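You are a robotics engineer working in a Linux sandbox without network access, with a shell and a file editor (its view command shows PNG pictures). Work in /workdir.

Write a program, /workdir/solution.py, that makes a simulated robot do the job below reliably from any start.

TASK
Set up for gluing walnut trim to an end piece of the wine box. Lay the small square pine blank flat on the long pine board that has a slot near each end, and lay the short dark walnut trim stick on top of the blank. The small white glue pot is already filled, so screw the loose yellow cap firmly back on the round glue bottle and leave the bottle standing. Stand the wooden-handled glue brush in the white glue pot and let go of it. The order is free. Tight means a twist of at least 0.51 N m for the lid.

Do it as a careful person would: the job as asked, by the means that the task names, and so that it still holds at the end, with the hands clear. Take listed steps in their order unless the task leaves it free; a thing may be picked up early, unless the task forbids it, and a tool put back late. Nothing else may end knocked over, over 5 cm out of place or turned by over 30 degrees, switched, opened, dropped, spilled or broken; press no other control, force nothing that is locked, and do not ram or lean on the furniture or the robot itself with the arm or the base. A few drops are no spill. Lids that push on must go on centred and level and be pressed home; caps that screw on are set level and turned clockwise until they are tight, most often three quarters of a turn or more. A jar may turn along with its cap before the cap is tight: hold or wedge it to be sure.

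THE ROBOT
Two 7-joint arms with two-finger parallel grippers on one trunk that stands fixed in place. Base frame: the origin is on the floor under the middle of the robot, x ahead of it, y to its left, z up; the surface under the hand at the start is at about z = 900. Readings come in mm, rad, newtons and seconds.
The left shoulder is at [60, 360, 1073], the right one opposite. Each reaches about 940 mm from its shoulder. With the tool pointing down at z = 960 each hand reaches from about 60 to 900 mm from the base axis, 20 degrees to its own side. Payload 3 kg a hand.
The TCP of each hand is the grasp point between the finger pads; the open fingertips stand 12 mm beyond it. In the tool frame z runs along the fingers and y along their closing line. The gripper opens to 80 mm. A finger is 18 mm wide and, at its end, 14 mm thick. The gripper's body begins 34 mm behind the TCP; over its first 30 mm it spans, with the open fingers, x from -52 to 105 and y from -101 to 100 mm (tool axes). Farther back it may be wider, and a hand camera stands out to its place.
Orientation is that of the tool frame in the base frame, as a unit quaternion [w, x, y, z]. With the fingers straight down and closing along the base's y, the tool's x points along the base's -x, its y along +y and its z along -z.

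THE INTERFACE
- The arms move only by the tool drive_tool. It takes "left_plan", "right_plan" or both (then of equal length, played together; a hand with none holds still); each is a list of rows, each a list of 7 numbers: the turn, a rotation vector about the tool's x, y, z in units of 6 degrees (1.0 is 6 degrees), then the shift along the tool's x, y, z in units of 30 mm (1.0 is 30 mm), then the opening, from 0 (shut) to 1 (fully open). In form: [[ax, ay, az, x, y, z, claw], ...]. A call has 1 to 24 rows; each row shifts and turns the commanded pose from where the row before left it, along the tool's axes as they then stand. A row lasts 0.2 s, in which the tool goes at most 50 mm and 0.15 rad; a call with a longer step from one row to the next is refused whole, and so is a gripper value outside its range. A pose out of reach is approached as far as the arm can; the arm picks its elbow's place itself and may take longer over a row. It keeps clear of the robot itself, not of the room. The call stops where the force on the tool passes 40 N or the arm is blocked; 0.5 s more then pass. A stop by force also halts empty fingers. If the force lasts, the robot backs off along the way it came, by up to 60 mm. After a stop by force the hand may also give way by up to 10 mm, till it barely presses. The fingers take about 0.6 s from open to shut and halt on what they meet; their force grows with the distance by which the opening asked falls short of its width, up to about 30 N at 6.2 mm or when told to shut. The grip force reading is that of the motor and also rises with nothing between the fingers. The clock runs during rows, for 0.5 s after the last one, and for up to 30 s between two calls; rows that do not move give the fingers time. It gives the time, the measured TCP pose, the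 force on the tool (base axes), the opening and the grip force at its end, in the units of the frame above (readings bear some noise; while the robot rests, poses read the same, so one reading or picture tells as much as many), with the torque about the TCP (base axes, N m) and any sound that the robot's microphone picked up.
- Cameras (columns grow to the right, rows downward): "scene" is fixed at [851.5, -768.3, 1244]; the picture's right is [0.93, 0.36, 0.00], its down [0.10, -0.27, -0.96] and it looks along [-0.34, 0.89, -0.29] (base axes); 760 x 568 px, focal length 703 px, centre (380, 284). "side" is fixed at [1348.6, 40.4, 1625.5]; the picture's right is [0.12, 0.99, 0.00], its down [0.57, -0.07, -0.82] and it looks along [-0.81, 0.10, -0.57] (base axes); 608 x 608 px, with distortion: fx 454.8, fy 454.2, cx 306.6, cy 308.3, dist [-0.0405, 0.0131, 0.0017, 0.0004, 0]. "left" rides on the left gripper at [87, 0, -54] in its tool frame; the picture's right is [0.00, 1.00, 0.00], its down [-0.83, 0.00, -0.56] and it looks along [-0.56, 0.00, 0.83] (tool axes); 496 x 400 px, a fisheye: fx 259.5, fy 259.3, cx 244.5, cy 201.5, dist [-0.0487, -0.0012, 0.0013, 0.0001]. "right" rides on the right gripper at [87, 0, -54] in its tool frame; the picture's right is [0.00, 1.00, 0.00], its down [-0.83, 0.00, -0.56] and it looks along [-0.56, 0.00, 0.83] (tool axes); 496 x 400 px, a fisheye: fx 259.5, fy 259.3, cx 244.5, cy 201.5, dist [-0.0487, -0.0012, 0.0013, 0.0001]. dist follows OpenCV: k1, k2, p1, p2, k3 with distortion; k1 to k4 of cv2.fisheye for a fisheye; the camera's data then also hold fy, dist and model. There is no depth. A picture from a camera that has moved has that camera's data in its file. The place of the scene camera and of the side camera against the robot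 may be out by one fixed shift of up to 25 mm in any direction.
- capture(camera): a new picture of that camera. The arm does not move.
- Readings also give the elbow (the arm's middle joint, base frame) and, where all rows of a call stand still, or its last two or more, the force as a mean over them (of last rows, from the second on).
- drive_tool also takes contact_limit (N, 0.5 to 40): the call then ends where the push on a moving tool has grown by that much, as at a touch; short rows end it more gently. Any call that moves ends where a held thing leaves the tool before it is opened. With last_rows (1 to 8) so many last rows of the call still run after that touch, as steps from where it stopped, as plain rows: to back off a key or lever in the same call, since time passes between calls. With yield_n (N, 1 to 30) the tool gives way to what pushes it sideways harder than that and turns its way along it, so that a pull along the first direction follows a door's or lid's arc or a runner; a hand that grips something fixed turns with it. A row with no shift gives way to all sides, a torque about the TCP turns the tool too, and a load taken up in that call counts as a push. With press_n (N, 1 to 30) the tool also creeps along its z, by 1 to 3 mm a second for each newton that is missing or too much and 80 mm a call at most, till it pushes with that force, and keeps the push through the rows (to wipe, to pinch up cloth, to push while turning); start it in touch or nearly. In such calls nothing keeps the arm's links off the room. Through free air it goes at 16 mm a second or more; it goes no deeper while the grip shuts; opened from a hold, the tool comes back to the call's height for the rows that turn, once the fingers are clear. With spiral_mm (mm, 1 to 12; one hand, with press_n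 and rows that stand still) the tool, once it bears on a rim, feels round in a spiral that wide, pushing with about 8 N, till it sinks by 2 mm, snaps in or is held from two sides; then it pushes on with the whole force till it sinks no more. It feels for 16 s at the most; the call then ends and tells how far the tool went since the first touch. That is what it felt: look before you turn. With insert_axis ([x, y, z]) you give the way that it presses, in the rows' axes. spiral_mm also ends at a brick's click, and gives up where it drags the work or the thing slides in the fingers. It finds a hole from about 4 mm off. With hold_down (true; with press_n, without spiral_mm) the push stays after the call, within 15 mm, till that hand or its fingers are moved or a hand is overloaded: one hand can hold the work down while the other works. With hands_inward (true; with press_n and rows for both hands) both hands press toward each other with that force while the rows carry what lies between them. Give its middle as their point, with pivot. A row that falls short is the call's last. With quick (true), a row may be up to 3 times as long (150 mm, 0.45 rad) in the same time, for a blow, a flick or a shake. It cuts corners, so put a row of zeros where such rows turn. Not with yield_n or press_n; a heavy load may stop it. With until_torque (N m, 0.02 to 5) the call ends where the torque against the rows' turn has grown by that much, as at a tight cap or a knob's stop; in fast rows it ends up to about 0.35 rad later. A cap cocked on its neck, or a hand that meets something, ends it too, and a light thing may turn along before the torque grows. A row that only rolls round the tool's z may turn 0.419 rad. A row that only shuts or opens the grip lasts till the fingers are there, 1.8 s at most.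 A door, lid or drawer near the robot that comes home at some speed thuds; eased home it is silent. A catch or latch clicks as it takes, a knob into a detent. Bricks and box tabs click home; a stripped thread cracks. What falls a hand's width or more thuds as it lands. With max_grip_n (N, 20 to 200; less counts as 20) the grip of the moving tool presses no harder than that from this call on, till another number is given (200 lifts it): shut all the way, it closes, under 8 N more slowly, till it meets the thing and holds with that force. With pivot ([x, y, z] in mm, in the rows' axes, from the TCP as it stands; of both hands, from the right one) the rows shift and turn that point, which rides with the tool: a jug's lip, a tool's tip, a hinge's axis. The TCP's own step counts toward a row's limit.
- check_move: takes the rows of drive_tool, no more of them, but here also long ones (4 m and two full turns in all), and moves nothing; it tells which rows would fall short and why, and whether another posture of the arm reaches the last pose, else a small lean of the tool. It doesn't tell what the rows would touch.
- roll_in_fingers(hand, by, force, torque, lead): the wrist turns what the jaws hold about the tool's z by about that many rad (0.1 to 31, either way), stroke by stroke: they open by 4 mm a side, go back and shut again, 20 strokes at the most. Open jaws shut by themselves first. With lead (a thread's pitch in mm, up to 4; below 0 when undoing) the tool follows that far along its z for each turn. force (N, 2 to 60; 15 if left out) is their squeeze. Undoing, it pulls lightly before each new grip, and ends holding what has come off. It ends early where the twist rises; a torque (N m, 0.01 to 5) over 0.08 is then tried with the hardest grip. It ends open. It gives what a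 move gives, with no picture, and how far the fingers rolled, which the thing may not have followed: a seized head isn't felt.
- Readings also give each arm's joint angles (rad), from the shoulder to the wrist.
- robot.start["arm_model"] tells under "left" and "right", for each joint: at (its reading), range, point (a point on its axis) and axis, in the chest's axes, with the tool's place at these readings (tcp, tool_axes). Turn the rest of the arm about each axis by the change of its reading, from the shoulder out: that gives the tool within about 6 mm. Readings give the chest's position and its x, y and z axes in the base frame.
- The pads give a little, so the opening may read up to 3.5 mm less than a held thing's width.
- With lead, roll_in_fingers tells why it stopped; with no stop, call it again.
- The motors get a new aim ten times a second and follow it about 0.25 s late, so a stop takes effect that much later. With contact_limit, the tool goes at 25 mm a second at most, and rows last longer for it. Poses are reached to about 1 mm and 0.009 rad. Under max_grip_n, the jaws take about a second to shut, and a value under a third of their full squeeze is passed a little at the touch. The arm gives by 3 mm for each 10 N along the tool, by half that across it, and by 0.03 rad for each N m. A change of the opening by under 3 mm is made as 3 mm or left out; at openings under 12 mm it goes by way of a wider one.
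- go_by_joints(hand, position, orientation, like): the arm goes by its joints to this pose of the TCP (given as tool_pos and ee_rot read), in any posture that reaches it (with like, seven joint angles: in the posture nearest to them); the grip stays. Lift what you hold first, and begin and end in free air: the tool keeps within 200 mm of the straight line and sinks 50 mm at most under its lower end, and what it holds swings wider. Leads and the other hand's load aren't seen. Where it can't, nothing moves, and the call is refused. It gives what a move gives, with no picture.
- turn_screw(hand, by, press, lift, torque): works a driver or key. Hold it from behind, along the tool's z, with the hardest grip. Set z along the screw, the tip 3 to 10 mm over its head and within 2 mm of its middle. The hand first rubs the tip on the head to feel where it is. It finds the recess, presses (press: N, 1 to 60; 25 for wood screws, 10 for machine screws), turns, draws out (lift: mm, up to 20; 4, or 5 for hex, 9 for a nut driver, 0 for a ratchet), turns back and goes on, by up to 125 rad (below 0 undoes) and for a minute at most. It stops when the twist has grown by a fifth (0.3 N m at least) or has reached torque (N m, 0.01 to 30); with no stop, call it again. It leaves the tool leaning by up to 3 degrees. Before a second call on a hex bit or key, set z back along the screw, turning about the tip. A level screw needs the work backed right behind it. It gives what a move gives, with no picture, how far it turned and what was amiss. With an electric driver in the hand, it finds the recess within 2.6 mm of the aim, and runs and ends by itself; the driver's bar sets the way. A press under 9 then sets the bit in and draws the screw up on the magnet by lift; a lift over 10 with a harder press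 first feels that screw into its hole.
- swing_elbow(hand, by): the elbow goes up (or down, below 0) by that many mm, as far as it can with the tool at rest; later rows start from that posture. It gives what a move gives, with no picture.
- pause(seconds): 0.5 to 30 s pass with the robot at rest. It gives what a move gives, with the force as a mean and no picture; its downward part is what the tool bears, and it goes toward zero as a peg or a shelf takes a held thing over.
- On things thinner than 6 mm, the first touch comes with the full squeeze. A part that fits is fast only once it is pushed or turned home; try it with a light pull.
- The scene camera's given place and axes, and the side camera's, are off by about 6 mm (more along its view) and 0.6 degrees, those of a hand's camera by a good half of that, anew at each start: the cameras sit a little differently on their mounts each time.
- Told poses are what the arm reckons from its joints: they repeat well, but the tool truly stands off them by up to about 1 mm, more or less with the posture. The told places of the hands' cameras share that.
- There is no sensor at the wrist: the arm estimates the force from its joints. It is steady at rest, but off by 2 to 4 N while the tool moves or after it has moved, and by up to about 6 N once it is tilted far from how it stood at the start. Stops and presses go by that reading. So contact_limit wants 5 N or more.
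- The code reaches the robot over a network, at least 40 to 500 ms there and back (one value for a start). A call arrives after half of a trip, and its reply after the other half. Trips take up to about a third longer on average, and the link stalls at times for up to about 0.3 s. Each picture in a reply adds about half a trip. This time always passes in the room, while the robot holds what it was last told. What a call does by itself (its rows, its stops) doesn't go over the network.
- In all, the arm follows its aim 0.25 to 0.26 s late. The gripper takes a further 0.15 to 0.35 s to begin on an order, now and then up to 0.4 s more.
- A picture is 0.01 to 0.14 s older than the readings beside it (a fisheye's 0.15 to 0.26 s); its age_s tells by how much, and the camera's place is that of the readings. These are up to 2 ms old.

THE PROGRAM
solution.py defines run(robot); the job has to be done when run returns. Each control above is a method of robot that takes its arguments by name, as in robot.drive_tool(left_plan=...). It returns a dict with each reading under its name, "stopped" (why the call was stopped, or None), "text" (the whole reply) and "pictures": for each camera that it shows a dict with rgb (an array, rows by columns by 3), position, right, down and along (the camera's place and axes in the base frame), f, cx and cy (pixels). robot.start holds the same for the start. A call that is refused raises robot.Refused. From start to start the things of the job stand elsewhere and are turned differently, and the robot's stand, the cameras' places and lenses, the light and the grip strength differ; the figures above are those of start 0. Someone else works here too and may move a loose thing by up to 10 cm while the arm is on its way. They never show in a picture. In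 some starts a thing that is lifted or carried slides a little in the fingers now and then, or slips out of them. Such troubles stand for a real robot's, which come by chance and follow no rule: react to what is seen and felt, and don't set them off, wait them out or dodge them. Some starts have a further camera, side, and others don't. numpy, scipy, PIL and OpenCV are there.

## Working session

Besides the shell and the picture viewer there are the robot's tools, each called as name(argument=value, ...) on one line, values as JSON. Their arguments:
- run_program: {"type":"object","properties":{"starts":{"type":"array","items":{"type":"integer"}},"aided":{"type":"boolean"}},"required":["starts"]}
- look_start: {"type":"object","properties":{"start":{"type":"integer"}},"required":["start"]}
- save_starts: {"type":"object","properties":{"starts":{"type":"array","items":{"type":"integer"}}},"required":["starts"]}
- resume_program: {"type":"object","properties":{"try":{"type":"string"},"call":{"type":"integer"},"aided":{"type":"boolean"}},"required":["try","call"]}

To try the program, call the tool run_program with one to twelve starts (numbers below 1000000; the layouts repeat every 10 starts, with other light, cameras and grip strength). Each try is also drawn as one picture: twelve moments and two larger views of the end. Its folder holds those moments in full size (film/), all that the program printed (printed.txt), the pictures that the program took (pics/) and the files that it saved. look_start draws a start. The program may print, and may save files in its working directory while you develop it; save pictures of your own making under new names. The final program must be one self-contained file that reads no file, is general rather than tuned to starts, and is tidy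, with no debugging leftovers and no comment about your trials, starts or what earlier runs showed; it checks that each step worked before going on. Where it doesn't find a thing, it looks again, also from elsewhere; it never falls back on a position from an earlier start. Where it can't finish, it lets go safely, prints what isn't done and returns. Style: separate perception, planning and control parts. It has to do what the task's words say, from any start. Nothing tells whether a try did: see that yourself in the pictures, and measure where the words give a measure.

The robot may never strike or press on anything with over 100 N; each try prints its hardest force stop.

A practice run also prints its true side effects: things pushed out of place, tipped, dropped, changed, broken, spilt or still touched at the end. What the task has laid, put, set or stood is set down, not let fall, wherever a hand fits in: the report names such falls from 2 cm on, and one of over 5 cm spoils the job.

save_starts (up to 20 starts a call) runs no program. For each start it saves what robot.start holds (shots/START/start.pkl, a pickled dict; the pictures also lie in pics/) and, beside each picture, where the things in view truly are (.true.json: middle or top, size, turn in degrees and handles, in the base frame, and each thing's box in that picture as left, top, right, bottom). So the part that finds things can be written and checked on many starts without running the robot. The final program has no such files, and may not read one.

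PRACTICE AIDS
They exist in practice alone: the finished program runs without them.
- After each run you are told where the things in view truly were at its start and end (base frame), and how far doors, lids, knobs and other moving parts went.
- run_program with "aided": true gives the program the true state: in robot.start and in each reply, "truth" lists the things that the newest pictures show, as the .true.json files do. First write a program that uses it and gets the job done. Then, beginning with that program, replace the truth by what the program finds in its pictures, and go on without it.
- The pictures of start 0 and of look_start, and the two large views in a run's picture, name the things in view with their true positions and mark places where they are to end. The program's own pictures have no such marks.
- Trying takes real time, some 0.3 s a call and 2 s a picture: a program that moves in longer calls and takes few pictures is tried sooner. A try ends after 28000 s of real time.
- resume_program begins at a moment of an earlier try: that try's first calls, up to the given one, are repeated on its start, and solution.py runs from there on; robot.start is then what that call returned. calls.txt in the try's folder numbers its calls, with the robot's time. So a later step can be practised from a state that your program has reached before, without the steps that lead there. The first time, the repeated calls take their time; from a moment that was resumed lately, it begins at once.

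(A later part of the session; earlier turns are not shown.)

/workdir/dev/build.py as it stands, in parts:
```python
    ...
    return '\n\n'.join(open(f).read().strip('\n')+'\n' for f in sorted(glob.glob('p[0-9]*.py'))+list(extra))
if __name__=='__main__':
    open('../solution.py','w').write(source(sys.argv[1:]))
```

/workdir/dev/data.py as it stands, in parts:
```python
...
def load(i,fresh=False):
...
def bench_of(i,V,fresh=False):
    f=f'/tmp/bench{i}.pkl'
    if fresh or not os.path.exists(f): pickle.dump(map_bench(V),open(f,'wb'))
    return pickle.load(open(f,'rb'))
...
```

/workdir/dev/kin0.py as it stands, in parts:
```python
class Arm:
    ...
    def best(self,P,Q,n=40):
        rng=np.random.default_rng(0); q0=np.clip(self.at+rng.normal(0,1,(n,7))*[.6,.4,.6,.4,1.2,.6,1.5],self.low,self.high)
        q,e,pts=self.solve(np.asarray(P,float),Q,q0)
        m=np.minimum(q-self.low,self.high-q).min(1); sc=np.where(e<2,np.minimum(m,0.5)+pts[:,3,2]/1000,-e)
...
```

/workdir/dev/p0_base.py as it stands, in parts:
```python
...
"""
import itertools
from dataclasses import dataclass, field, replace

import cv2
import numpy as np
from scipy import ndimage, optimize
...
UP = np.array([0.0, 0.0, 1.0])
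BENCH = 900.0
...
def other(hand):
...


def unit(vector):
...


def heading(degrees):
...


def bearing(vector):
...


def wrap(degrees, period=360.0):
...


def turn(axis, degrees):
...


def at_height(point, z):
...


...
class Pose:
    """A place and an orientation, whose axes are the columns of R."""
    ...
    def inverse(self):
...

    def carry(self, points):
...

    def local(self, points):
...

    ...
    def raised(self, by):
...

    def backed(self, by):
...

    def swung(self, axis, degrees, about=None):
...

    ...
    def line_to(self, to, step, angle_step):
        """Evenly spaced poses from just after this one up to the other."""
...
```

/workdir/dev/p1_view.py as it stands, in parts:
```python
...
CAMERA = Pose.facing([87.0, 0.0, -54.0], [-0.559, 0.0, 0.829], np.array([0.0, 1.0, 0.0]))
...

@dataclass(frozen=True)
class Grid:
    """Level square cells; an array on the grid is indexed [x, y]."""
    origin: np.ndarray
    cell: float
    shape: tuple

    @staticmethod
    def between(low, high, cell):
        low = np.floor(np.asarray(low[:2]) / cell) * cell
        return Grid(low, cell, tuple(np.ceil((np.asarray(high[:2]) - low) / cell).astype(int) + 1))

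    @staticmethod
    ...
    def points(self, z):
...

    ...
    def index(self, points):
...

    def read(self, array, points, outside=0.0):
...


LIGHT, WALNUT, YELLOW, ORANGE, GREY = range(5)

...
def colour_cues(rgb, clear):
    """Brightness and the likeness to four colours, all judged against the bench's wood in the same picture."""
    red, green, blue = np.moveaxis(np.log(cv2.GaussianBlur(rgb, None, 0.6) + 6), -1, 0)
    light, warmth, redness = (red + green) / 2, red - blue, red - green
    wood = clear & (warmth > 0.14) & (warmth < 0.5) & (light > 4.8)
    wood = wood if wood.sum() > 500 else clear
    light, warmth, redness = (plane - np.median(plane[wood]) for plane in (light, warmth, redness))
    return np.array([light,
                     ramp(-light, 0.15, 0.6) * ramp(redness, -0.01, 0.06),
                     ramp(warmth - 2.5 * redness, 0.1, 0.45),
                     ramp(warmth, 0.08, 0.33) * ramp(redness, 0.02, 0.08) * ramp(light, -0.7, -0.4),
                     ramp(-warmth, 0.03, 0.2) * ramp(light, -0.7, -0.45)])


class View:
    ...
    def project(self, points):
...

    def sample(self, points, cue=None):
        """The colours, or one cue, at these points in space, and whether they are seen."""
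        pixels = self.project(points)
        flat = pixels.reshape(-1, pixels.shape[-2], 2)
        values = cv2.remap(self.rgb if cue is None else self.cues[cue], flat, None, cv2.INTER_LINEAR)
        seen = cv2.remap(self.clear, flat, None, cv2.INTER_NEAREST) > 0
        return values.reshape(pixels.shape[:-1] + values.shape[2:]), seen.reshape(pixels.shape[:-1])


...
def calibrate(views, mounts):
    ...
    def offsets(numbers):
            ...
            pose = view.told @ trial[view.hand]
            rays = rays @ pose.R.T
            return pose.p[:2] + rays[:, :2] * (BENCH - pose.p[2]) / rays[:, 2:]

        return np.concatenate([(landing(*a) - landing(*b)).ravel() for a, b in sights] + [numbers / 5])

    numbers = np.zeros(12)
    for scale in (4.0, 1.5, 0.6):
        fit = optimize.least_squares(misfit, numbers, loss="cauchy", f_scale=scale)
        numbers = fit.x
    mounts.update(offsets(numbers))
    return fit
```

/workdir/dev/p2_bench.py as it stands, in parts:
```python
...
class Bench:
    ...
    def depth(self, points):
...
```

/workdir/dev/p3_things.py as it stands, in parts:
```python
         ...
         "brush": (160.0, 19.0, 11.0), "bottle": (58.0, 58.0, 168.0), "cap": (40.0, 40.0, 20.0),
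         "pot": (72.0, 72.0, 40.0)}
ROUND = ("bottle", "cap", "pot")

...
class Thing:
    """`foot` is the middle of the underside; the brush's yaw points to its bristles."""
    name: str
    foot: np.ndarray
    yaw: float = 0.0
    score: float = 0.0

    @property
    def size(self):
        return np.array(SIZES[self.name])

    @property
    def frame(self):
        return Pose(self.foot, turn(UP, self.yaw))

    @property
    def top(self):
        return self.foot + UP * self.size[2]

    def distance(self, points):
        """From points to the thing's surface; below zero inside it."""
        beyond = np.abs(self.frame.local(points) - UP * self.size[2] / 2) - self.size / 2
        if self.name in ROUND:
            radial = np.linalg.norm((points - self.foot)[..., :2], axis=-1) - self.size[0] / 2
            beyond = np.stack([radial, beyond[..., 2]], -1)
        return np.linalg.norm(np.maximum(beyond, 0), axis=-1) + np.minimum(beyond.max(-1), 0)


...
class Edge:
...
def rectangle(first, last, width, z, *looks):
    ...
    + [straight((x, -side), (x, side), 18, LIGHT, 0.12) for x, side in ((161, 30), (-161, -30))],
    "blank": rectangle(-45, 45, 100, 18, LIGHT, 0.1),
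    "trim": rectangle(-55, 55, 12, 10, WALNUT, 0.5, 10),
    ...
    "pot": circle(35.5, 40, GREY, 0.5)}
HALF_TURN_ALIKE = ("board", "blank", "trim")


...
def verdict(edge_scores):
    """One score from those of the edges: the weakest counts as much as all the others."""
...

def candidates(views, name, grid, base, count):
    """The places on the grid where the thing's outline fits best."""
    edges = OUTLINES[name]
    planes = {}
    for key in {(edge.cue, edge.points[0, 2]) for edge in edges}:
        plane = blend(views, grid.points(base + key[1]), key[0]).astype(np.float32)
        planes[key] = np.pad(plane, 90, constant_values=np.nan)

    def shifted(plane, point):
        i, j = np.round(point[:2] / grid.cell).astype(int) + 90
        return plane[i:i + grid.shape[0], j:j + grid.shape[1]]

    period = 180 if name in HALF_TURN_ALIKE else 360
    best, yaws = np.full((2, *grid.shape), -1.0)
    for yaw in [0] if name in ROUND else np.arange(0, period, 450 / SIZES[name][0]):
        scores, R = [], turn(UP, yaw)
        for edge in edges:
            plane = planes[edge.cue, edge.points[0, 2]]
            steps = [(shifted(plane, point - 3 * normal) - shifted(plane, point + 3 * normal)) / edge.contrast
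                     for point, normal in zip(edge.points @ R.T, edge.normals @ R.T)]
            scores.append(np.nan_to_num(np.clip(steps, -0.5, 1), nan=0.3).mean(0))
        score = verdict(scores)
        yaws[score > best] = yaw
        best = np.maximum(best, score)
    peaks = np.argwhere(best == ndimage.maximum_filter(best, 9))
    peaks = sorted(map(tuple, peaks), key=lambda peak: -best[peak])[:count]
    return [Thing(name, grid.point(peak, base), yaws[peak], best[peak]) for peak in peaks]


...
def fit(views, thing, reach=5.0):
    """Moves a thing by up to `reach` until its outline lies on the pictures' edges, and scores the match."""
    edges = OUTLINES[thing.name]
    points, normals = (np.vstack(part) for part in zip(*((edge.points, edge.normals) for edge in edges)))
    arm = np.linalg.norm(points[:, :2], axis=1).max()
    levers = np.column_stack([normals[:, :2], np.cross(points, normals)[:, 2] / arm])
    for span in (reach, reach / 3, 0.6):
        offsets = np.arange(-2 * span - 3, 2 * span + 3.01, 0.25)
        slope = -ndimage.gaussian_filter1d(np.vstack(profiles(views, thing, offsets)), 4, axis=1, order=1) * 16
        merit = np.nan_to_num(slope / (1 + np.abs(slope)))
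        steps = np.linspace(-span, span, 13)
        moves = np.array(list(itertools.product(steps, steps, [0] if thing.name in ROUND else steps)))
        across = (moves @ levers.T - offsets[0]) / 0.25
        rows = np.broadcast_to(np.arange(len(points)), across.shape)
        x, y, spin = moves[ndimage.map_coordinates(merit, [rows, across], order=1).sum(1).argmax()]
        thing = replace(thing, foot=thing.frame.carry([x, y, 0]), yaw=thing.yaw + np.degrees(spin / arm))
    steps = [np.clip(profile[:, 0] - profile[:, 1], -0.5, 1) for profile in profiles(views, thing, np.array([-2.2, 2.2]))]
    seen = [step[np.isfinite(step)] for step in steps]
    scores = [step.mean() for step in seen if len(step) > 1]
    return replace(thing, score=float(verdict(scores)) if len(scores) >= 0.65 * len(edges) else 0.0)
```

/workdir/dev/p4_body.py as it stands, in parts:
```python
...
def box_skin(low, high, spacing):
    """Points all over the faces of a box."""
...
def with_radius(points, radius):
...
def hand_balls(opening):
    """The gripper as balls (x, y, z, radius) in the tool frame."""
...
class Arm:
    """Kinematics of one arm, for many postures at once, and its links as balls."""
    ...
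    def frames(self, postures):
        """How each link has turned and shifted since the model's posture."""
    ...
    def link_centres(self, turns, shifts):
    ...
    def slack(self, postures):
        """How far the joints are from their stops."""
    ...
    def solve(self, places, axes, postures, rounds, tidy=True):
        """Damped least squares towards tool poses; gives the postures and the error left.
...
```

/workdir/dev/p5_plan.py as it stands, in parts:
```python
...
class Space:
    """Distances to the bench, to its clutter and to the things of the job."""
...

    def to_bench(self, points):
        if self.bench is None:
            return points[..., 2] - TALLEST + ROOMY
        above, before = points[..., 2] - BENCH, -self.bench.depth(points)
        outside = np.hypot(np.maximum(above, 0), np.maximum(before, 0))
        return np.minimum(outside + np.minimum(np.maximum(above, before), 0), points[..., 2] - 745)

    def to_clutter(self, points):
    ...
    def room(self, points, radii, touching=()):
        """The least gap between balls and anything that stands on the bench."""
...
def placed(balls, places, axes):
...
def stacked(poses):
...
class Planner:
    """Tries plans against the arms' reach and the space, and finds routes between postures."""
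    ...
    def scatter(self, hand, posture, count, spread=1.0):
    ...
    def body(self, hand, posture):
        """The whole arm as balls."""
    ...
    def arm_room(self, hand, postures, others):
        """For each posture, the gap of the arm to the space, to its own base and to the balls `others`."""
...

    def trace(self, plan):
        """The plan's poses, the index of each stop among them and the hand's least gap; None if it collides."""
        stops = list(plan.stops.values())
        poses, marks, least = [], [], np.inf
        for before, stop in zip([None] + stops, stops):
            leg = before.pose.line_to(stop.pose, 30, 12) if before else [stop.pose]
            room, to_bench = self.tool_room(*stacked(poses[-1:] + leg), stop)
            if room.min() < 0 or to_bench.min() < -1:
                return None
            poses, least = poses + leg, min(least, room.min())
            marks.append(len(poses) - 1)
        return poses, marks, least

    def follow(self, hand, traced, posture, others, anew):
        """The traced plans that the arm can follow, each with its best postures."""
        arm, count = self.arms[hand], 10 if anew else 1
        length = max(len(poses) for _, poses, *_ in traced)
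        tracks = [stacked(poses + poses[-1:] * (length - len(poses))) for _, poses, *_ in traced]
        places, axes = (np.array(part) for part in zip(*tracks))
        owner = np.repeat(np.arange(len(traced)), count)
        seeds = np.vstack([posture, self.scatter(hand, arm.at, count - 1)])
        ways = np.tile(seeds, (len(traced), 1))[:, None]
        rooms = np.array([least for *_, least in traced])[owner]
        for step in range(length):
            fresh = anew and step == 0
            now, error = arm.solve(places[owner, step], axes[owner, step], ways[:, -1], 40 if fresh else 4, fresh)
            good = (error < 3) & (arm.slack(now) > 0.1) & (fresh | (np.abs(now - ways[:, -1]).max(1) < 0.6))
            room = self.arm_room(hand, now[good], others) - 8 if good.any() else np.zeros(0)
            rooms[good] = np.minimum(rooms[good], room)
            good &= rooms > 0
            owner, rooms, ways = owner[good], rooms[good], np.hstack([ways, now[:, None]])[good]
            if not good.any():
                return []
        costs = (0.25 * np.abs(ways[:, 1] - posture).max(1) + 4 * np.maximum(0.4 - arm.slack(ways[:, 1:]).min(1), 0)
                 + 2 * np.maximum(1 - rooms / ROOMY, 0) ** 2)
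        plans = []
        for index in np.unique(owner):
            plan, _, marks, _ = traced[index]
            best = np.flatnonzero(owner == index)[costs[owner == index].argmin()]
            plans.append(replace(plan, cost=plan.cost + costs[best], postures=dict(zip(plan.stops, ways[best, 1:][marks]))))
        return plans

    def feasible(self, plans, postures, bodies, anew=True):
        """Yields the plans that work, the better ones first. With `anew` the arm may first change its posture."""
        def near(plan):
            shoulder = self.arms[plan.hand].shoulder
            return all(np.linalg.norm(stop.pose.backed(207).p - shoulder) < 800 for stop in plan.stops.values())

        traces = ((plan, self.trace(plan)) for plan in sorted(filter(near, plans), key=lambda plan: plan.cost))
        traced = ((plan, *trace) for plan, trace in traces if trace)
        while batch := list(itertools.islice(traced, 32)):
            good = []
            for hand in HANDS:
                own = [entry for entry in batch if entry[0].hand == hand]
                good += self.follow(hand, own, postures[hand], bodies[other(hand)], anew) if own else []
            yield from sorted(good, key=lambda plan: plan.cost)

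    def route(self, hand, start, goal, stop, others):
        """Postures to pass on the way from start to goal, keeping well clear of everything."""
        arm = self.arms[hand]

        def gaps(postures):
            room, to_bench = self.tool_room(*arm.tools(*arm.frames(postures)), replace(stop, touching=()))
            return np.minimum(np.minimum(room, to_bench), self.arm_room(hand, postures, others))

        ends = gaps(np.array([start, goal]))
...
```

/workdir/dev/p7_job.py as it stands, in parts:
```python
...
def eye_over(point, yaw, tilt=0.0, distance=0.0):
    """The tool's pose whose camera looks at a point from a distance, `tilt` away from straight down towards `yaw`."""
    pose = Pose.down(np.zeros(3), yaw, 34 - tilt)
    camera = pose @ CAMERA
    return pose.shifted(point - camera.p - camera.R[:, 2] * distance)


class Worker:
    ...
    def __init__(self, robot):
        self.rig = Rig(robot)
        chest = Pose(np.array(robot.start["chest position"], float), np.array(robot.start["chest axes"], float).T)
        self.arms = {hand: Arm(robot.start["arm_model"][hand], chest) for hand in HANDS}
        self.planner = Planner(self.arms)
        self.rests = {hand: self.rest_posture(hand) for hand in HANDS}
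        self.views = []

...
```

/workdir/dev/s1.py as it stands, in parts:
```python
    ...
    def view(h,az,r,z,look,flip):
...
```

```bash
cd /workdir/dev; mkdir -p old; cp p*.py old/; python3 - <<'E'
def sub(f,a,b):
    s=open(f).read(); assert s.count(a)==1,(f,a,s.count(a)); open(f,'w').write(s.replace(a,b))
sub('p0_base.py','''import itertools
from dataclasses import dataclass, field, replace
''','''import itertools
from contextlib import contextmanager
from dataclasses import dataclass, field, replace
from functools import partial
''')
sub('p1_view.py','LIGHT, WALNUT, YELLOW, ORANGE, GREY = range(5)','LIGHT, PINE, WALNUT, YELLOW, ORANGE, GREY = range(6)')
sub('p1_view.py','likeness to four colours','likeness to five colours')
sub('p1_view.py','''    return np.array([light,
''','''    return np.array([light,
                     light + 2 * warmth - redness,
''')
sub('p1_view.py','''        fit = optimize.least_squares(misfit, numbers, loss="cauchy", f_scale=scale)
        numbers = fit.x
    mounts.update(offsets(numbers))
    return fit''','''        numbers = optimize.least_squares(misfit, numbers, loss="cauchy", f_scale=scale).x
    mounts.update(offsets(numbers))''')
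sub('p1_view.py','''    def sample(self, points, cue=None):''','''    def hide(self, points):
        """Leaves out the pixels covered by a body with these outer points."""
        hull = cv2.convexHull(self.project(points).astype(np.int32))
        cv2.fillConvexPoly(self.clear, hull, 0)
        cv2.polylines(self.clear, [hull], True, 0, 12)

    def sample(self, points, cue=None):''')
f='p3_things.py'
sub(f,'''"pot": (72.0, 72.0, 40.0)}
ROUND = ("bottle", "cap", "pot")''','''"pot": (72.0, 72.0, 40.0), "upright brush": (24.0, 24.0, 160.0)}
ROUND = ("bottle", "cap", "pot", "upright brush")
POT_FLOOR = 4.0''')
sub(f,'''    """`foot` is the middle of the underside; the brush's yaw points to its bristles."""''','''    """`foot` is the middle of the underside; the brush's yaw points to its bristles.

    `score` tells how well its edges matched the pictures, `sighted` what share of them was in view."""''')
sub(f,'''    score: float = 0.0
''','''    score: float = 0.0
    sighted: float = 0.0
''')
sub(f,'rectangle(-45, 45, 100, 18, LIGHT, 0.1)','rectangle(-45, 45, 100, 18, PINE, 0.12)')
sub(f,'''HALF_TURN_ALIKE = ("board", "blank", "trim")''','''HALF_TURN_ALIKE = ("board", "blank", "trim")
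SURE = {"board": 0.7, "bottle": 0.7, "pot": 0.48, "cap": 0.6, "brush": 0.6, "trim": 0.7, "blank": 0.72}''')
sub(f,'''def candidates(views, name, grid, base, count):
    """The places on the grid where the thing's outline fits best."""''','''def candidates(views, name, grid, base):
    """The places on the grid where the thing's outline fits, the best first."""''')
sub(f,'''    peaks = sorted(map(tuple, peaks), key=lambda peak: -best[peak])[:count]
    return [Thing(name, grid.point(peak, base), yaws[peak], best[peak]) for peak in peaks]''','''    peaks = sorted(map(tuple, peaks), key=lambda peak: -best[peak])[:300]
    return [Thing(name, grid.point(peak, base), yaws[peak], best[peak]) for peak in peaks]''')
sub(f,'''    return replace(thing, score=float(verdict(scores)) if len(scores) >= 0.65 * len(edges) else 0.0)''','''    return replace(thing, score=float(verdict(scores)) if scores else 0.0, sighted=len(scores) / len(edges))


def certain(thing, margin=0.0):
    return thing.sighted > 0.65 and thing.score >= SURE[thing.name] + margin


def supports(things, thing):
    """The flat things under a thing's middle that it could rest on."""
    flat = {"board": (), "blank": ("board",)}.get(thing.name, ("board", "blank"))
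    return tuple(name for name in flat
                 if name in things and things[name].distance(at_height(thing.foot, things[name].top[2] - 1)) < 0)


def plausible(thing, things, bench):
    """Whether the thing would rest on something there, without being inside another."""
    level = max([BENCH] + [things[name].top[2] for name in supports(things, thing)])
    middle = (thing.foot + thing.top) / 2
    beside = [each for name, each in things.items()
              if name != thing.name and each.top[2] > level + 2 and each.foot[2] < thing.top[2] - 2]
    return (abs(level - thing.foot[2]) < 2 and bench.depth(thing.foot) > 0
            and all(each.distance(at_height(middle, each.foot[2] + 5)) > thing.size[:2].min() / 2 - 8 for each in beside))


def search(views, name, grid, things, bench):
    """The best match for a thing anywhere on the grid, on the bench or on the flat things."""
    found = []
    for base in {BENCH} | {things[flat].top[2] for flat in ("board", "blank") if flat in things and flat != name != "board"}:
        guesses = (guess for guess in candidates(views, name, grid, base) if plausible(guess, things, bench))
        found += [fit(views, guess) for guess in itertools.islice(guesses, 6)]
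    return max((thing for thing in found if thing.sighted > 0.65), key=lambda thing: thing.score, default=Thing(name, np.zeros(3)))


def handle_shows(view, pot):
    """Whether the brush's handle rises straight out of the pot, as a bar of its colour."""
    sideways = unit(np.cross(UP, view.pose.p - pot.foot))
    across, heights = np.meshgrid(np.arange(-36.0, 37.0), np.arange(70.0, 155.0, 3.0))
    colour, seen = view.sample(pot.foot + across[..., None] * sideways + heights[..., None] * UP, ORANGE)
    rows = seen.all(1)
    if rows.sum() < 12:
        return False
    bar = ndimage.uniform_filter1d(colour[rows], 7, axis=1)
    contrast = np.clip((bar[:, 14:-14] - np.maximum(bar[:, :-28], bar[:, 28:])) / 0.4, 0, 1)
    return contrast.mean(0).max() > 0.5''')

f='p5_plan.py'
sub(f,'''    def to_bench(self, points):
        if self.bench''','''    @contextmanager
    def supposing(self, **things):
        """Lets plans be tried as if things stood elsewhere."""
        known = self.things
        self.things = known | things
        try:
            yield
        finally:
            self.things = known

    def to_bench(self, points):
        if self.bench''')
sub(f,'''@dataclass(frozen=True)
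class Stop:''','''@dataclass(frozen=True)
class Balls:
    """An obstacle of rows (x, y, z, radius)."""
    rows: np.ndarray

    def distance(self, points):
        return (np.linalg.norm(points[..., None, :] - self.rows[:, :3], axis=-1) - self.rows[:, 3]).min(-1)


@dataclass(frozen=True)
class Stop:''')
sub(f,'''@dataclass
class Plan:
    """One way of doing a step: named stops for a hand, what is to be said against it, and what was chosen."""
    hand: str
    stops: dict
    cost: float = 0.0
    choice: tuple = ()
    postures: dict = None
''','''@dataclass(frozen=True)
class Plan:
    """One way of doing a step. `draft` gives its named stops from the things' places as then known, or None."""
    hand: str
    draft: partial
    cost: float = 0.0
    stops: dict = None
    postures: dict = None

    def __getitem__(self, name):
        return self.stops[name].pose
''')
sub(f,'''    def trace(self, plan):''','''    def trace(self, plan, leeway):''')
sub(f,'''if room.min() < 0 or to_bench.min() < -1:''','''if min(room.min(), to_bench.min()) < -leeway:''')
sub(f,'''    def follow(self, hand, traced, posture, others, anew):''','''    def follow(self, hand, traced, posture, others, anew, leeway):''')
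sub(f,'''(arm.slack(now) > 0.1) &''','''(arm.slack(now) > 0.15 - leeway / 40) &''')
sub(f,'''self.arm_room(hand, now[good], others) - 8 if''','''self.arm_room(hand, now[good], others) - 12 + 3 * leeway if''')
sub(f,'''            good &= rooms > 0''','''            good &= rooms > -leeway''')
s=open(f).read(); a=s.index('    def feasible('); b=s.index('    def route(')
s=s[:a]+'''    def feasible(self, plans, postures, bodies, anew):
        """Yields the plans that work, the better ones first.

        With `anew` the arm may first change its posture; without, the plan is under way and gets some leeway."""
        def near(plan):
            shoulder = self.arms[plan.hand].shoulder
            return all(np.linalg.norm(stop.pose.backed(207).p - shoulder) < 810 for stop in plan.stops.values())

        leeway = 0.0 if anew else 3.0
        drafts = (replace(plan, stops=plan.draft()) for plan in sorted(plans, key=lambda plan: plan.cost))
        traces = ((plan, self.trace(plan, leeway)) for plan in drafts if plan.stops and near(plan))
        traced = ((plan, *trace) for plan, trace in traces if trace)
        while batch := list(itertools.islice(traced, 32)):
            good = []
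            for hand in HANDS:
                own = [entry for entry in batch if entry[0].hand == hand]
                good += self.follow(hand, own, postures[hand], bodies[other(hand)], anew, leeway) if own else []
            yield from sorted(good, key=lambda plan: plan.cost)

'''+s[b:]
open(f,'w').write(s)
E
git init -q . 2>/dev/null; mv p6_rig.py p7_rig.py; mv p7_job.py old/p7_job_old.py
cat > p6_ways.py <<'E'
# ---------------------------------------------------------------- planning: the ways of doing each step

ENTRY = 1160.0
WIDTHS = {"blank": 18.0, "trim": 12.0, "brush": 14.0, "cap": 40.0, "bottle": 36.0}
CAP_GRIP, CAP_SEAT = 17.0, 154.5
HOLD_HEIGHT = 75.0
STROKE = 110.0
OVERHANG, BITE = 27.0, 18.0
SIDEWAYS = np.array([0.0, 1.0, 0.0])


def eye_over(point, yaw, tilt=0.0, distance=0.0):
    """The tool's pose whose camera looks at a point from a distance, `tilt` away from straight down towards `yaw`."""
    pose = Pose.down(np.zeros(3), yaw, 34 - tilt)
    camera = pose @ CAMERA
    return pose.shifted(point - camera.p - camera.R[:, 2] * distance)


def pitched(point, yaw, pitch):
    """A frame whose x points towards `yaw` and dips by `pitch`."""
    return Pose(np.asarray(point, float), turn(UP, yaw) @ turn(SIDEWAYS, pitch))


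def load_of(thing, tool):
    """A thing as points in the frame of the tool that holds it."""
    length, width, height = thing.size
    if thing.name in ROUND:
        skin = [heading(angle) * length / 2 + UP * z for angle in range(0, 360, 30)
                for z in np.linspace(0, height, int(height / 25) + 2)]
    else:
        skin = box_skin([-length / 2, -width / 2, 0], [length / 2, width / 2, height], 20)
    return with_radius(tool.local(thing.frame.carry(skin)), 0)


@dataclass(frozen=True)
class Grip:
    """How the fingers come down on a thing, in the thing's frame."""
    yaw: float
    lean: float
    opening: float
    along: float = 0.0
    cost: float = 0.0

    def pose(self, thing):
        lowest = 2 + 12 * np.cos(np.radians(self.lean)) + 9 * abs(np.sin(np.radians(self.lean)))
        height = {"cap": CAP_GRIP, "bottle": 161.0}.get(thing.name, lowest)
        return Pose.down(thing.frame.carry([self.along, 0, height]), thing.yaw + self.yaw, self.lean)


def grips(name, leans=(0, -18, 18, -30, 30)):
    if name in ROUND:
        return [Grip(yaw, lean, 60, 0, abs(lean) / 25) for yaw in range(0, 360, 30) for lean in leans]
    return [Grip(yaw, lean, WIDTHS[name] + play, along, abs(lean) / 25 + abs(along) / 25 + (22 - play) / 20)
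            for yaw in (0, 180) for lean in leans for play in (22, 11) for along in (0, -25, 25)]


BRUSH_GRIPS = [Grip(yaw, lean, WIDTHS["brush"] + play, along, cost + (22 - play) / 20 + (along + 62) / 25)
               for yaw, lean, cost in ((180, 30, 0), (0, -22, 0), (180, 15, 0.3), (0, -10, 0.3), (180, 0, 0.6))
               for play in (22, 11) for along in (-62, -35)]
CARRIES = [(rise, bulge, rise / 100 + abs(bulge) / 200)
           for rise, bulge in ((14, 0), (50, 0), (14, 130), (14, -130), (110, 0), (50, 180), (50, -180), (190, 0))]


def midway(start, end, bulge, height):
    across = np.cross(UP, end - start)
    return at_height((start + end) / 2 + bulge * across / (np.linalg.norm(across) + 1e-6), height)


class Ways:
    """Lists the plans for each step; the planner picks among them."""

    def __init__(self, planner):
        self.planner = planner

    @property
    def things(self):
        return self.planner.space.things

    def entry(self, hand, pose, height=ENTRY):
        """A stop in free air over a pose, drawn in towards the shoulder if it is far out."""
        outward = at_height(pose.p - self.planner.arms[hand].shoulder, 0)
        inward = unit(outward) * max(0, np.linalg.norm(outward) - 620) * 0.5
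        return Stop(Pose(at_height(pose.p - inward, max(height, pose.p[2] + 20)), pose.R))

    def looks(self, point, yaw, distance):
        """Ways to look at a point, best towards `yaw`."""
        return [Plan(hand, partial(dict, eye=Stop(eye_over(point, yaw + swing, tilt, distance))),
                     abs(swing) / 40 + abs(tilt - 22) / 25)
                for hand in HANDS for swing in range(-150, 181, 30) for tilt in (22, 8, 38)]

    def picking(self, hand, name, grip):
        pose = grip.pose(self.things[name])
        hover = pose.backed(75).shifted(-pose.R[:, 0] * (50 if name in ROUND else 0))
        touching = (name, "cap") if name == "bottle" and self.things["cap"].foot[2] > BENCH + 100 else (name,)
        return {"entry": self.entry(hand, hover), "hover": Stop(hover),
                "above": Stop(pose.backed(30), grip.opening, touching), "grip": Stop(pose, grip.opening, touching)}

    def moving(self, hand, name, grip, place, rise, bulge):
        """Picks a thing up and sets it down as `place()` tells."""
        stops = self.picking(hand, name, grip)
        thing, goal, taken = self.things[name], place(), stops["grip"]
        in_thing = thing.frame.inverse() @ taken.pose
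        held = partial(Stop, opening=WIDTHS[name], touching=taken.touching, load=load_of(thing, taken.pose))
        height = max(thing.foot[2], goal.foot[2]) + rise
        via = pitched(midway(thing.foot, goal.foot, bulge, height), thing.yaw + wrap(goal.yaw - thing.yaw) / 2, 0)
        down = goal.frame @ in_thing
        resting = taken.touching + supports(self.things, goal)
        return stops | {"lift": held(taken.pose.raised(height - thing.foot[2]), touching=taken.touching + supports(self.things, thing)),
                        "via": held(via @ in_thing),
                        "over": held(down.raised(height - goal.foot[2])),
                        "set": held(down, touching=resting),
                        "away": Stop(down.backed(50), grip.opening, resting)}

    def moves(self, name, places):
        """Ways to bring a thing to one of the places, each given as (function, cost)."""
        return [Plan(hand, partial(self.moving, hand, name, grip, place, rise, bulge), grip.cost + cost + detour)
                for hand in HANDS for grip in grips(name) for place, cost in places for rise, bulge, detour in CARRIES]

    def trim_layings(self):
        def on_blank(yaw):
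            return Thing("trim", self.things["blank"].top, self.things["blank"].yaw + yaw)

        swing = self.things["blank"].yaw - self.things["trim"].yaw
        return self.moves("trim", [(partial(on_blank, yaw), abs(wrap(swing + yaw)) / 200 + yaw % 90 / 100)
                                   for yaw in range(0, 360, 45)])

    def standing(self, hand, grip, facing, rise):
        """Picks the brush up by its handle and stands it on its bristles, its upper side towards `facing`."""
        stops = self.picking(hand, "brush", grip)
        brush, pot, pose = self.things["brush"], self.things["pot"], stops["grip"].pose
        tip = brush.frame @ Pose(brush.size * [0.5, 0, 0.5], np.eye(3))
        in_tip = tip.inverse() @ pose
        held = partial(Stop, opening=WIDTHS["brush"], touching=("brush",), load=load_of(brush, pose))
        near = pot.top + UP * 18 + heading(facing) * 70
        start, swing = tip.p + UP * rise, wrap(facing - brush.yaw)
        stops["lift"] = held(pose.raised(rise), touching=("brush",) + supports(self.things, brush))
        for name, share, turned, pitch in (("turning", 0.25, 0.5, 10), ("turned", 0.5, 1, 25), ("tipped", 0.8, 1, 60)):
            point = at_height(start + share * (near - start), max(start[2], near[2] * share + start[2] * (1 - share)))
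            stops[name] = held(pitched(point, brush.yaw + turned * swing, pitch) @ in_tip)
        down = pitched(pot.foot + UP * POT_FLOOR, facing, 90) @ in_tip
        return stops | {"near": held(pitched(near, facing, 90) @ in_tip),
                        "over": held(down.raised(near[2] - pot.foot[2] - POT_FLOOR)),
                        "set": held(down, touching=("brush", "pot")),
                        "away": Stop(down.backed(60), 44, ("brush",))}

    def brush_standings(self):
        return [Plan(hand, partial(self.standing, hand, grip, facing, rise),
                     grip.cost + rise / 100 + abs(wrap(facing - self.things["brush"].yaw)) / 300)
                for hand in HANDS for grip in BRUSH_GRIPS for facing in range(0, 360, 20) for rise in (25, 60, 120, 190)]

    def holding(self, hand, yaw):
        """Takes the bottle round its body from the side, the camera uppermost."""
        pose = Pose.facing(self.things["bottle"].foot + UP * HOLD_HEIGHT, heading(yaw), UP).backed(3)
        hover = pose.backed(60).raised(115)
        return {"entry": self.entry(hand, hover.backed(20), 1200), "hover": Stop(hover),
                "front": Stop(pose.backed(45), 80, ("bottle",)), "grip": Stop(pose, 80, ("bottle",))}

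    def bottle_holdings(self):
        return [Plan(hand, partial(self.holding, hand, yaw)) for hand in HANDS for yaw in range(0, 360, 15)]

    def capping(self, hand, grip, yaw):
        """Picks the cap up, seats it with the tool towards `yaw` and gives it one stroke."""
        stops = self.picking(hand, "cap", grip)
        pose = stops["grip"].pose
        seat = Pose.down(self.things["bottle"].foot + UP * (CAP_SEAT + CAP_GRIP), yaw)
        held = partial(Stop, opening=WIDTHS["cap"], touching=("cap",), load=load_of(self.things["cap"], pose))
        close = ("cap", "bottle", "holder")
        near = seat.raised(52).shifted(-seat.R[:, 0] * 55)
        return stops | {"lift": held(pose.raised(60), touching=("cap",) + supports(self.things, self.things["cap"])),
                        "high": held(Pose(at_height(pose.p, near.p[2]), pose.R)),
                        "near": held(near), "over": held(seat.raised(24), touching=close), "seat": held(seat, touching=close),
                        "wound": held(seat.swung(UP, -STROKE), touching=close)}

    def cappings(self, hand):
        return [Plan(hand, partial(self.capping, hand, grip, grip.yaw + swing), abs(swing) / 150)
                for grip in grips("cap", (0,)) for swing in range(-135, 136, 45)]

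    def dragging(self, hand, goal, yaw, bulge):
        """Slides the blank to a place with two fingertips pressed on it."""
        blank = self.things["blank"]
        inward = self.planner.space.bench.front.R[:, 0]
        end = Pose.down(goal.top + UP * 12 + inward * 7, yaw)
        in_blank = goal.frame.inverse() @ end
        start = blank.frame @ in_blank
        via = pitched(midway(blank.foot, goal.foot, 0, blank.foot[2]) + inward * bulge,
                      blank.yaw + wrap(goal.yaw - blank.yaw) / 2, 0)
        pressed = partial(Stop, opening=44, touching=("blank",) + supports(self.things, goal), load=load_of(blank, start))
        return {"entry": self.entry(hand, start.raised(100)), "hover": Stop(start.raised(100)),
                "above": Stop(start.raised(25), 44), "touch": pressed(start), "via": pressed(via @ in_blank),
                "end": pressed(end), "away": Stop(end.raised(100), 44, ("blank",))}

    def blank_drags(self, goal):
        return [Plan(hand, partial(self.dragging, hand, goal, goal.yaw + yaw, bulge), bulge / 100)
                for hand in HANDS for yaw in range(0, 360, 30) for bulge in (0, 60, 130)]

    def edge_places(self):
        """Places with the blank jutting over the bench's front edge: (blank, the side that juts out, cost)."""
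        blank, front = self.things["blank"], self.planner.space.bench.front
        places = []
        for shift, skew, side in itertools.product(range(-400, 401, 40), (0, -15, 15, -30, 30), range(4)):
            yaw = bearing(front.R[:, 0]) + skew
            swing = wrap(yaw - 90 * side - blank.yaw)
            middle = front.carry([-OVERHANG + abs(skew) / 15, front.local(blank.foot)[1] + shift, 0])
            place = Thing("blank", middle + heading(yaw) * blank.size[side % 2] / 2, blank.yaw + swing)
            if abs(swing) <= 60:
                places.append((place, side, abs(shift) / 200 + abs(swing) / 90 + abs(skew) / 25))
        return sorted(places, key=lambda place: place[2])

    def laying(self, hand, side, roll, quarter, rise, bulge):
        """Takes the blank by the side that juts out, stands its far edge on the board and lets it down."""
        blank, board, bench = self.things["blank"], self.things["board"], self.planner.space.bench
        yaw, length = blank.yaw + 90 * side, blank.size[side % 2]
        edge = pitched(blank.foot + heading(yaw) * length / 2, yaw, 0)
        in_edge = Pose.facing([BITE - 12 - length, 0, blank.size[2] / 2], [1, 0, 0], roll * SIDEWAYS)
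        pose = edge @ in_edge
        if blank.foot[2] > BENCH + 2 or bench.depth(pose.carry([[-9, 0, 12], [9, 0, 12]])).max() > -2:
            return None
        held = partial(Stop, opening=WIDTHS["blank"], touching=("blank",), load=load_of(blank, pose))
        facing = board.yaw + 90 * quarter
        rest = board.top + heading(facing) * (length / 2 - 3)
        height = board.top[2] + rise
        via = midway(edge.p, rest, bulge, height)
        hover = pose.backed(70).raised(110)
        stops = {"entry": self.entry(hand, hover, 1200), "hover": Stop(hover),
                 "front": Stop(pose.backed(45), 48, ("blank",)), "grip": Stop(pose, 48, ("blank",)),
                 "lift": held(pose.raised(8)), "tipping": held(pitched(edge.p + UP * 12, yaw, 22) @ in_edge),
                 "tipped": held(pitched(at_height(edge.p, height), yaw, 45) @ in_edge),
                 "via": held(pitched(via, yaw + wrap(facing - yaw) / 2, 45) @ in_edge),
                 "over": held(pitched(at_height(rest, height), facing, 45) @ in_edge)}
        down = pitched(rest + UP * 0.5, facing, 42) @ in_edge
        stops["set"] = held(down, touching=("blank", "board"))
        slope = 42 - np.degrees(np.arcsin((80 - WIDTHS["blank"]) / 2 / length))
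        ledges = [pitched(rest, facing, angle).carry([-length, 0, 0]) for angle in (slope, np.degrees(np.arcsin(22 / length)))]
        steep = down.swung(np.cross(UP, heading(facing)), 20, ledges[0])
        low = steep.shifted(ledges[1] - ledges[0])
        out = low.shifted(-heading(facing) * 22)
        opened = {"steep": steep, "low": low, "out": out, "away": out.backed(50)}
        return stops | {name: Stop(each, 80, ("blank", "board")) for name, each in opened.items()}

    def blank_layings(self, sides=range(4), carries=CARRIES):
        blank, board = self.things["blank"], self.things["board"]
        swings = {(side, quarter): abs(wrap(board.yaw + 90 * (quarter - side) - blank.yaw)) for side in sides for quarter in range(4)}
        return [Plan(hand, partial(self.laying, hand, side, roll, quarter, rise, bulge), detour + swing / 200)
                for hand in HANDS for (side, quarter), swing in swings.items() if swing < 140
                for roll in (1, -1) for rise, bulge, detour in carries]
E
cat > /tmp/p.py <<'E'
import sys; sys.path.insert(0,'/workdir/dev')
from data import *
def setup(i):
    st,V,C,T=load(i); b=bench_of(i,V)
    chest=Pose(np.array(st["chest position"],float),np.array(st["chest axes"],float).T)
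    arms={h:Arm(st["arm_model"][h],chest) for h in HANDS}; P=Planner(arms); P.space=Space(b,T); W=Ways(P)
    rests={}
    for h,a in arms.items():
        o=50*np.sign(a.shoulder[1]); p=Pose.down(at_height(a.shoulder+380*heading(o),1330),o); rests[h]=a.solve(p.p[None],p.R[None],a.at[None],40)[0][0]
    F=lambda plans,bodies={}:P.feasible(plans,rests,{h:P.body(h,rests[h]) for h in HANDS}|bodies,True)
    return P,W,F,T
def d(p): return 'NONE' if p is None else f"{p.hand} c{p.cost:.1f} "+' '.join(str((a.yaw,a.lean,a.opening,a.along)) if isinstance(a,Grip) else f'{a:.0f}' if isinstance(a,(int,float)) else '' for a in p.draft.args[1:])
if __name__=='__main__':
  for i in map(int,sys.argv[1]):
    P,W,F,T=setup(i); print('== L',i)
    t=time.time(); print(' brush',d(next(F(W.brush_standings()),None)),round(time.time()-t,1),flush=True)
    t=time.time()
    with P.space.supposing(blank=Thing('blank',T['board'].top,T['board'].yaw)): print(' trim',d(next(F(W.trim_layings()),None)),round(time.time()-t,1),flush=True)
    t=time.time(); n=0
    for hold in F(W.bottle_holdings()):
        n+=1; body=P.body(hold.hand,hold.postures['grip'])
        with P.space.supposing(holder=Balls(body[-6:])): c=next(F(W.cappings(other(hold.hand)),{hold.hand:body[:-6]}),None)
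        if c: print(' cap',n,d(hold),'|',d(c),round(time.time()-t,1),flush=True); break
    else: print(' cap NONE',n,round(time.time()-t,1))
    t=time.time()
    for n,(place,side,cost) in enumerate(W.edge_places()):
        with P.space.supposing(blank=place): l=next(F(W.blank_layings([side])),None)
        dr=l and next(F(W.blank_drags(place)),None)
        if dr: print(' blank',n,place.foot,round(place.yaw+90*side),d(l),'|',d(dr),round(time.time()-t,1),flush=True); break
        if time.time()-t>60: print(' blank timeout',n); break
    else: print(' blank NONE')
E
(python3 /tmp/p.py 01234 > /tmp/o1 2>&1 & python3 /tmp/p.py 56789 > /tmp/o2 2>&1; wait); cat /tmp/o1 /tmp/o2
```

```text
== L 0
 brush left c1.1 (180, 30, 36.0, -62) 160 25 1.6
 trim right c0.8  (0, 0, 34.0, 0)  50 0 1.0
 cap 4 right c0.4 0 | left c0.4 (0, 0, 60, 0) 0 1.7
 blank 0 [488.9 -42.  900. ] 0 right c1.6 0 -1 3 50 0 | right c0.2  60 0 1.9
== L 1
 brush NONE 8.5
 trim left c3.5  (180, -18, 23.0, 0)  14 0 1.8
 cap NONE 6 2.1
 blank timeout 78
== L 2
 brush NONE 1.5
 trim left c3.2  (180, 0, 23.0, 0)  14 0 1.7
 cap NONE 0 0.1
 blank timeout 114
== L 3
 brush left c1.9 (0, -22, 36.0, -62) 100 25 1.5
 trim left c0.9  (180, 0, 34.0, 0)  50 0 1.2
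 cap 2 right c0.4 330 | left c0.2 (60, 0, 60, 0) 60 1.8
 blank 0 [539. -40. 900.] 0 left c2.7 0 1 0 190 0 | right c0.3  60 0 1.9
== L 4
 brush left c4.2 (180, 30, 36.0, -62) 100 190 5.1
 trim right c0.8  (180, 0, 34.0, 0)  50 0 1.1
 cap NONE 7 0.8
 blank 0 [444.2 -54.  900. ] 0 left c1.5 1 1 1 14 0 | right c1.2  -30 0 1.7
== L 5
 brush left c1.9 (0, -10, 36.0, -62) 100 25 1.2
 trim right c1.9  (0, 0, 34.0, 0)  14 0 1.2
 cap 3 right c0.4 0 | left c1.9 (60, 0, 60, 0) 60 3.2
 blank 0 [487.3 -98.9 900. ] 360 left c1.6 2 1 3 14 0 | right c1.4  360 0 1.6
== L 6
 brush left c2.0 (180, 0, 36.0, -62) 120 25 1.2
 trim left c1.1  (0, 0, 34.0, 0)  50 0 1.2
 cap NONE 14 2.1
 blank 0 [494.5  74.  900. ] 360 right c0.9 3 -1 1 50 0 | left c0.3  330 0 1.8
== L 7
 brush left c2.6 (180, 30, 25.0, -62) 120 25 2.0
 trim right c2.7  (180, -18, 34.0, -25)  14 0 1.6
 cap 2 right c0.4 0 | left c1.1 (90, 0, 60, 0) 45 2.0
 blank 0 [489.2  -3.9 900. ] 0 right c1.3 0 -1 3 14 0 | right c0.6  60 0 2.3
== L 8
 brush right c1.4 (180, 30, 36.0, -62) 300 25 1.3
 trim right c2.6  (180, 0, 34.0, -25)  14 0 1.6
 cap 1 right c1.2 345 | left c1.1 (330, 0, 60, 0) 330 1.8
 blank 10 [ 442.1 -204.9  900. ] 345 left c4.5 3 1 2 190 0 | right c0.3  315 0 9.5
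== L 9
 brush left c1.6 (0, -22, 36.0, -62) 200 25 1.9
 trim right c1.0  (0, 0, 34.0, 0)  14 0 1.2
 cap NONE 17 6.4
 blank 8 [ 492.2 -145.9  900. ] -15 left c1.2 1 1 1 14 0 | right c2.6  15 60 8.6
```

```bash
cd /workdir/dev; cat > why.py <<'E'
import sys; sys.path.insert(0,'/workdir/dev'); sys.path.insert(0,'/tmp')
from p import *
from collections import Counter
def blame(P,pts,rad,touch=()):
    g={'clutter':(P.space.to_clutter(pts)-rad).min(),'bench':(P.space.to_bench(pts)-rad).min()}
    g|={n:(t.distance(pts)-rad).min() for n,t in P.space.things.items() if n not in touch}
    return g
def why(P,plans,bodies=None,limit=600,seeds=30):
    C=Counter(); rng=np.random.default_rng(0); plans=list(plans)
    if len(plans)>limit: plans=[plans[k] for k in rng.choice(len(plans),limit,replace=False)]
    for plan in plans:
        stops=plan.draft(); arm=P.arms[plan.hand]
        if not stops: C['nodraft']+=1; continue
        far=[n for n,s in stops.items() if np.linalg.norm(s.pose.backed(207).p-arm.shoulder)>=810]
        if far: C[plan.hand[0]+' far '+far[0]]+=1; continue
        legs=[];prev=None;bad=None
        for n,s in stops.items():
            leg=prev.line_to(s.pose,30,12) if prev else [s.pose]; prev=s.pose; legs+=[(n,x) for x in leg]
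            hb=hand_balls(s.opening); g=blame(P,placed(hb,*stacked(leg)),hb[:,3],s.touching)
            if len(s.load): g|={'L'+k:v for k,v in blame(P,placed(s.load,*stacked(leg)),0,s.touching).items() if k!='bench'}
            k=min(g,key=g.get)
            if g[k]<0: bad=f'{plan.hand[0]} {n} hits {k}'; break
        if bad: C[bad]+=1; continue
        q=P.scatter(plan.hand,arm.at,seeds); oth=(bodies or {}).get(other(plan.hand),np.array([[0,0,5000.,1]]))
        for j,(n,x) in enumerate(legs):
            now,e=arm.solve(np.tile(x.p,(len(q),1)),np.tile(x.R,(len(q),1,1)),q,40 if j==0 else 4,j==0)
            ok=(e<3)&(arm.slack(now)>0.15)
            if not ok.any():
                b=e.argmin(); sl=np.minimum(now[b]-arm.low,arm.high-now[b]); bad=f'{plan.hand[0]} {n} IK '+(f'q{sl.argmin()+1}' if sl.min()<0.15 else 'reach'); break
            now=now[ok]; r=P.arm_room(plan.hand,now,oth)-12
            if r.max()<0:
                c=arm.link_centres(*arm.frames(now[r.argmax()][None]))[0]; m=arm.links>=3; g=blame(P,c[m],arm.balls[m,3]); k=min(g,key=g.get)
                bad=f'{plan.hand[0]} {n} arm {k if g[k]<12 else "self"}'; break
            q=now[r>0]
        C[bad or plan.hand[0]+' OK']+=1
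    print('   ',dict(C.most_common(14)),'OK',C['l OK'],C['r OK'])
E
cat > /tmp/w.py <<'E'
import sys; sys.path.insert(0,'/workdir/dev')
from why import *
for i in (1,2):
    P,W,F,T=setup(i); print('L',i,{k:t.foot[:2].round() for k,t in T.items()})
    if i==1: print(P.arms['left'].low,P.arms['left'].high)
    print('brush'); why(P,W.brush_standings(),limit=500)
    print('hold'); why(P,W.bottle_holdings())
    print('blank'); pl=W.edge_places()
    for place,side,c in pl[:150:50]:
        with P.space.supposing(blank=place): print(place.foot,round(place.yaw+90*side)); why(P,W.blank_layings([side]))
for i in (1,4,6,9):
    P,W,F,T=setup(i); print('L',i,{k:t.foot[:2].round() for k,t in T.items()})
    for hold in list(F(W.bottle_holdings()))[:8:2]:
        body=P.body(hold.hand,hold.postures['grip']); print(d(hold))
        with P.space.supposing(holder=Balls(body[-6:])): why(P,W.cappings(other(hold.hand)),{hold.hand:body[:-6]})
E
python3 /tmp/w.py
```

```text
L 1 {'blank': array([ 281., -214.]), 'board': array([ 480., -312.]), 'trim': array([ 403., -412.]), 'bottle': array([449.,  71.]), 'cap': array([400., -22.]), 'brush': array([346., 291.]), 'pot': array([778.,  21.])}
[-2.9 -1.7 -2.9  0.1 -2.9 -0.6 -3.6] [2.9 1.7 2.9 3.  2.9 3.1 2.1]
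brush
    {'r far tipped': 131, 'l far near': 66, 'l far tipped': 51, 'r far turned': 43, 'l turning hits clutter': 38, 'l turned hits clutter': 36, 'r turned hits clutter': 35, 'l turning hits bottle': 23, 'r turning hits clutter': 23, 'r far turning': 21, 'r turning hits bottle': 9, 'r far near': 6, 'l turned hits bottle': 6, 'l turning hits Lclutter': 5} OK 0 0
hold
    {'r far entry': 6, 'l entry hits clutter': 5, 'r OK': 5, 'l front hits clutter': 4, 'l entry arm clutter': 4, 'r front hits clutter': 3, 'l OK': 2, 'l front arm blank': 2, 'l front arm board': 2, 'l hover IK q4': 2, 'r front arm clutter': 2, 'r front arm board': 2, 'l front arm clutter': 1, 'l grip arm cap': 1} OK 2 5
blank
[ 238.8 -214.   900. ] 0
    {'r entry IK q6': 23, 'r entry arm self': 20, 'l OK': 17, 'l far over': 12, 'l over IK q7': 6, 'l over arm self': 5, 'l far via': 4, 'r entry IK q4': 3, 'l over arm bottle': 2, 'r entry IK q2': 2, 'l over arm clutter': 1, 'l via IK q7': 1} OK 17 0
[ 238.3 -465.7  900. ] -15
    {'r lift hits Lclutter': 48, 'l lift hits Lclutter': 22, 'l far via': 16, 'l far tipped': 6, 'l far over': 4} OK 0 0
[ 234.8 -516.5  900. ] -30
    {'r entry IK q4': 28, 'r entry IK q6': 20, 'l far via': 14, 'l far tipped': 12, 'l tipped IK reach': 4, 'l tipped IK q7': 4, 'l OK': 4, 'l far over': 4, 'l over arm self': 2, 'l via IK q7': 2, 'l via IK q4': 1, 'l over IK q7': 1} OK 4 0
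L 2 {'blank': array([314., 429.]), 'board': array([501., 622.]), 'trim': array([437., 334.]), 'bottle': array([124., 584.]), 'cap': array([227., 692.]), 'brush': array([ 86., 817.]), 'pot': array([362., 895.])}
brush
    {'r far entry': 241, 'l entry hits clutter': 160, 'l far near': 70, 'r far hover': 29} OK 0 0
hold
    {'r far entry': 13, 'l entry hits clutter': 12, 'l grip hits clutter': 5, 'r far hover': 4, 'l entry IK q4': 3, 'r grip hits clutter': 3, 'l hover hits clutter': 2, 'l front hits clutter': 2, 'r grip IK reach': 2, 'r entry IK q5': 1, 'r far grip': 1} OK 0 0
blank
[289.2 404.3 900. ] 45
    {'r far over': 24, 'r far via': 24, 'l entry IK q4': 23, 'l entry IK q6': 20, 'l via hits bottle': 4, 'l via hits clutter': 1} OK 0 0
[358.7 328.8 900. ] 15
    {'l lift hits Lclutter': 48, 'r far via': 34, 'r far over': 14} OK 0 0
[468. 219. 900.] 75
    {'l lift hits Lclutter': 48, 'r far over': 36, 'r far via': 12} OK 0 0
L 1 {'blank': array([ 281., -214.]), 'board': array([ 480., -312.]), 'trim': array([ 403., -412.]), 'bottle': array([449.,  71.]), 'cap': array([400., -22.]), 'brush': array([346., 291.]), 'pot': array([778.,  21.])}
left c1.2 15
    {'r hover hits holder': 56, 'r hover hits bottle': 14, 'r above hits holder': 14} OK 0 0
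left c2.0 30
    {'r hover hits holder': 70, 'r hover hits bottle': 7, 'r above hits holder': 7} OK 0 0
right c2.2 120
    {'l hover hits holder': 49, 'l above hits holder': 21, 'l hover hits bottle': 14} OK 0 0
L 4 {'blank': array([498., -54.]), 'board': array([655., -40.]), 'trim': array([ 474., -242.]), 'bottle': array([626., 336.]), 'cap': array([600., 226.]), 'brush': array([492., 334.]), 'pot': array([753., 210.])}
left c1.2 300
    {'r far high': 42, 'r far hover': 42} OK 0 0
left c1.8 315
    {'r far high': 42, 'r far hover': 42} OK 0 0
left c2.6 330
    {'r far high': 42, 'r far hover': 42} OK 0 0
left c3.4 15
    {'r far high': 42, 'r far hover': 42} OK 0 0
L 6 {'blank': array([525.,  74.]), 'board': array([739.,  35.]), 'trim': array([ 500., -111.]), 'bottle': array([574., 303.]), 'cap': array([650., 302.]), 'brush': array([658., 548.]), 'pot': array([761., 368.])}
right c0.7 345
    {'l hover hits bottle': 70, 'l above hits holder': 7, 'l above hits bottle': 7} OK 0 0
right c1.0 0
    {'l hover hits bottle': 70, 'l above hits holder': 7, 'l above hits bottle': 7} OK 0 0
left c1.2 45
    {'r far hover': 42, 'r far entry': 42} OK 0 0
left c1.4 30
    {'r far hover': 42, 'r far entry': 42} OK 0 0
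L 9 {'blank': array([ 562., -133.]), 'board': array([ 730., -171.]), 'trim': array([ 614., -311.]), 'bottle': array([556.,  52.]), 'cap': array([650., 119.]), 'brush': array([583., 371.]), 'pot': array([841., -43.])}
right c0.4 0
    {'l hover hits bottle': 42, 'l above hits holder': 21, 'l above hits bottle': 14, 'l near IK q7': 3, 'l OK': 2, 'l grip arm bottle': 2} OK 2 0
left c0.5 0
    {'r hover hits bottle': 42, 'r above hits holder': 21, 'r far hover': 14, 'r above hits bottle': 7} OK 0 0
right c0.8 15
    {'l hover hits bottle': 42, 'l above hits bottle': 21, 'l above hits holder': 14, 'l grip arm bottle': 7} OK 0 0
left c1.1 45
    {'r hover hits bottle': 42, 'r above hits bottle': 14, 'r far hover': 14, 'r grip arm bottle': 13, 'r hover arm self': 1} OK 0 0
```

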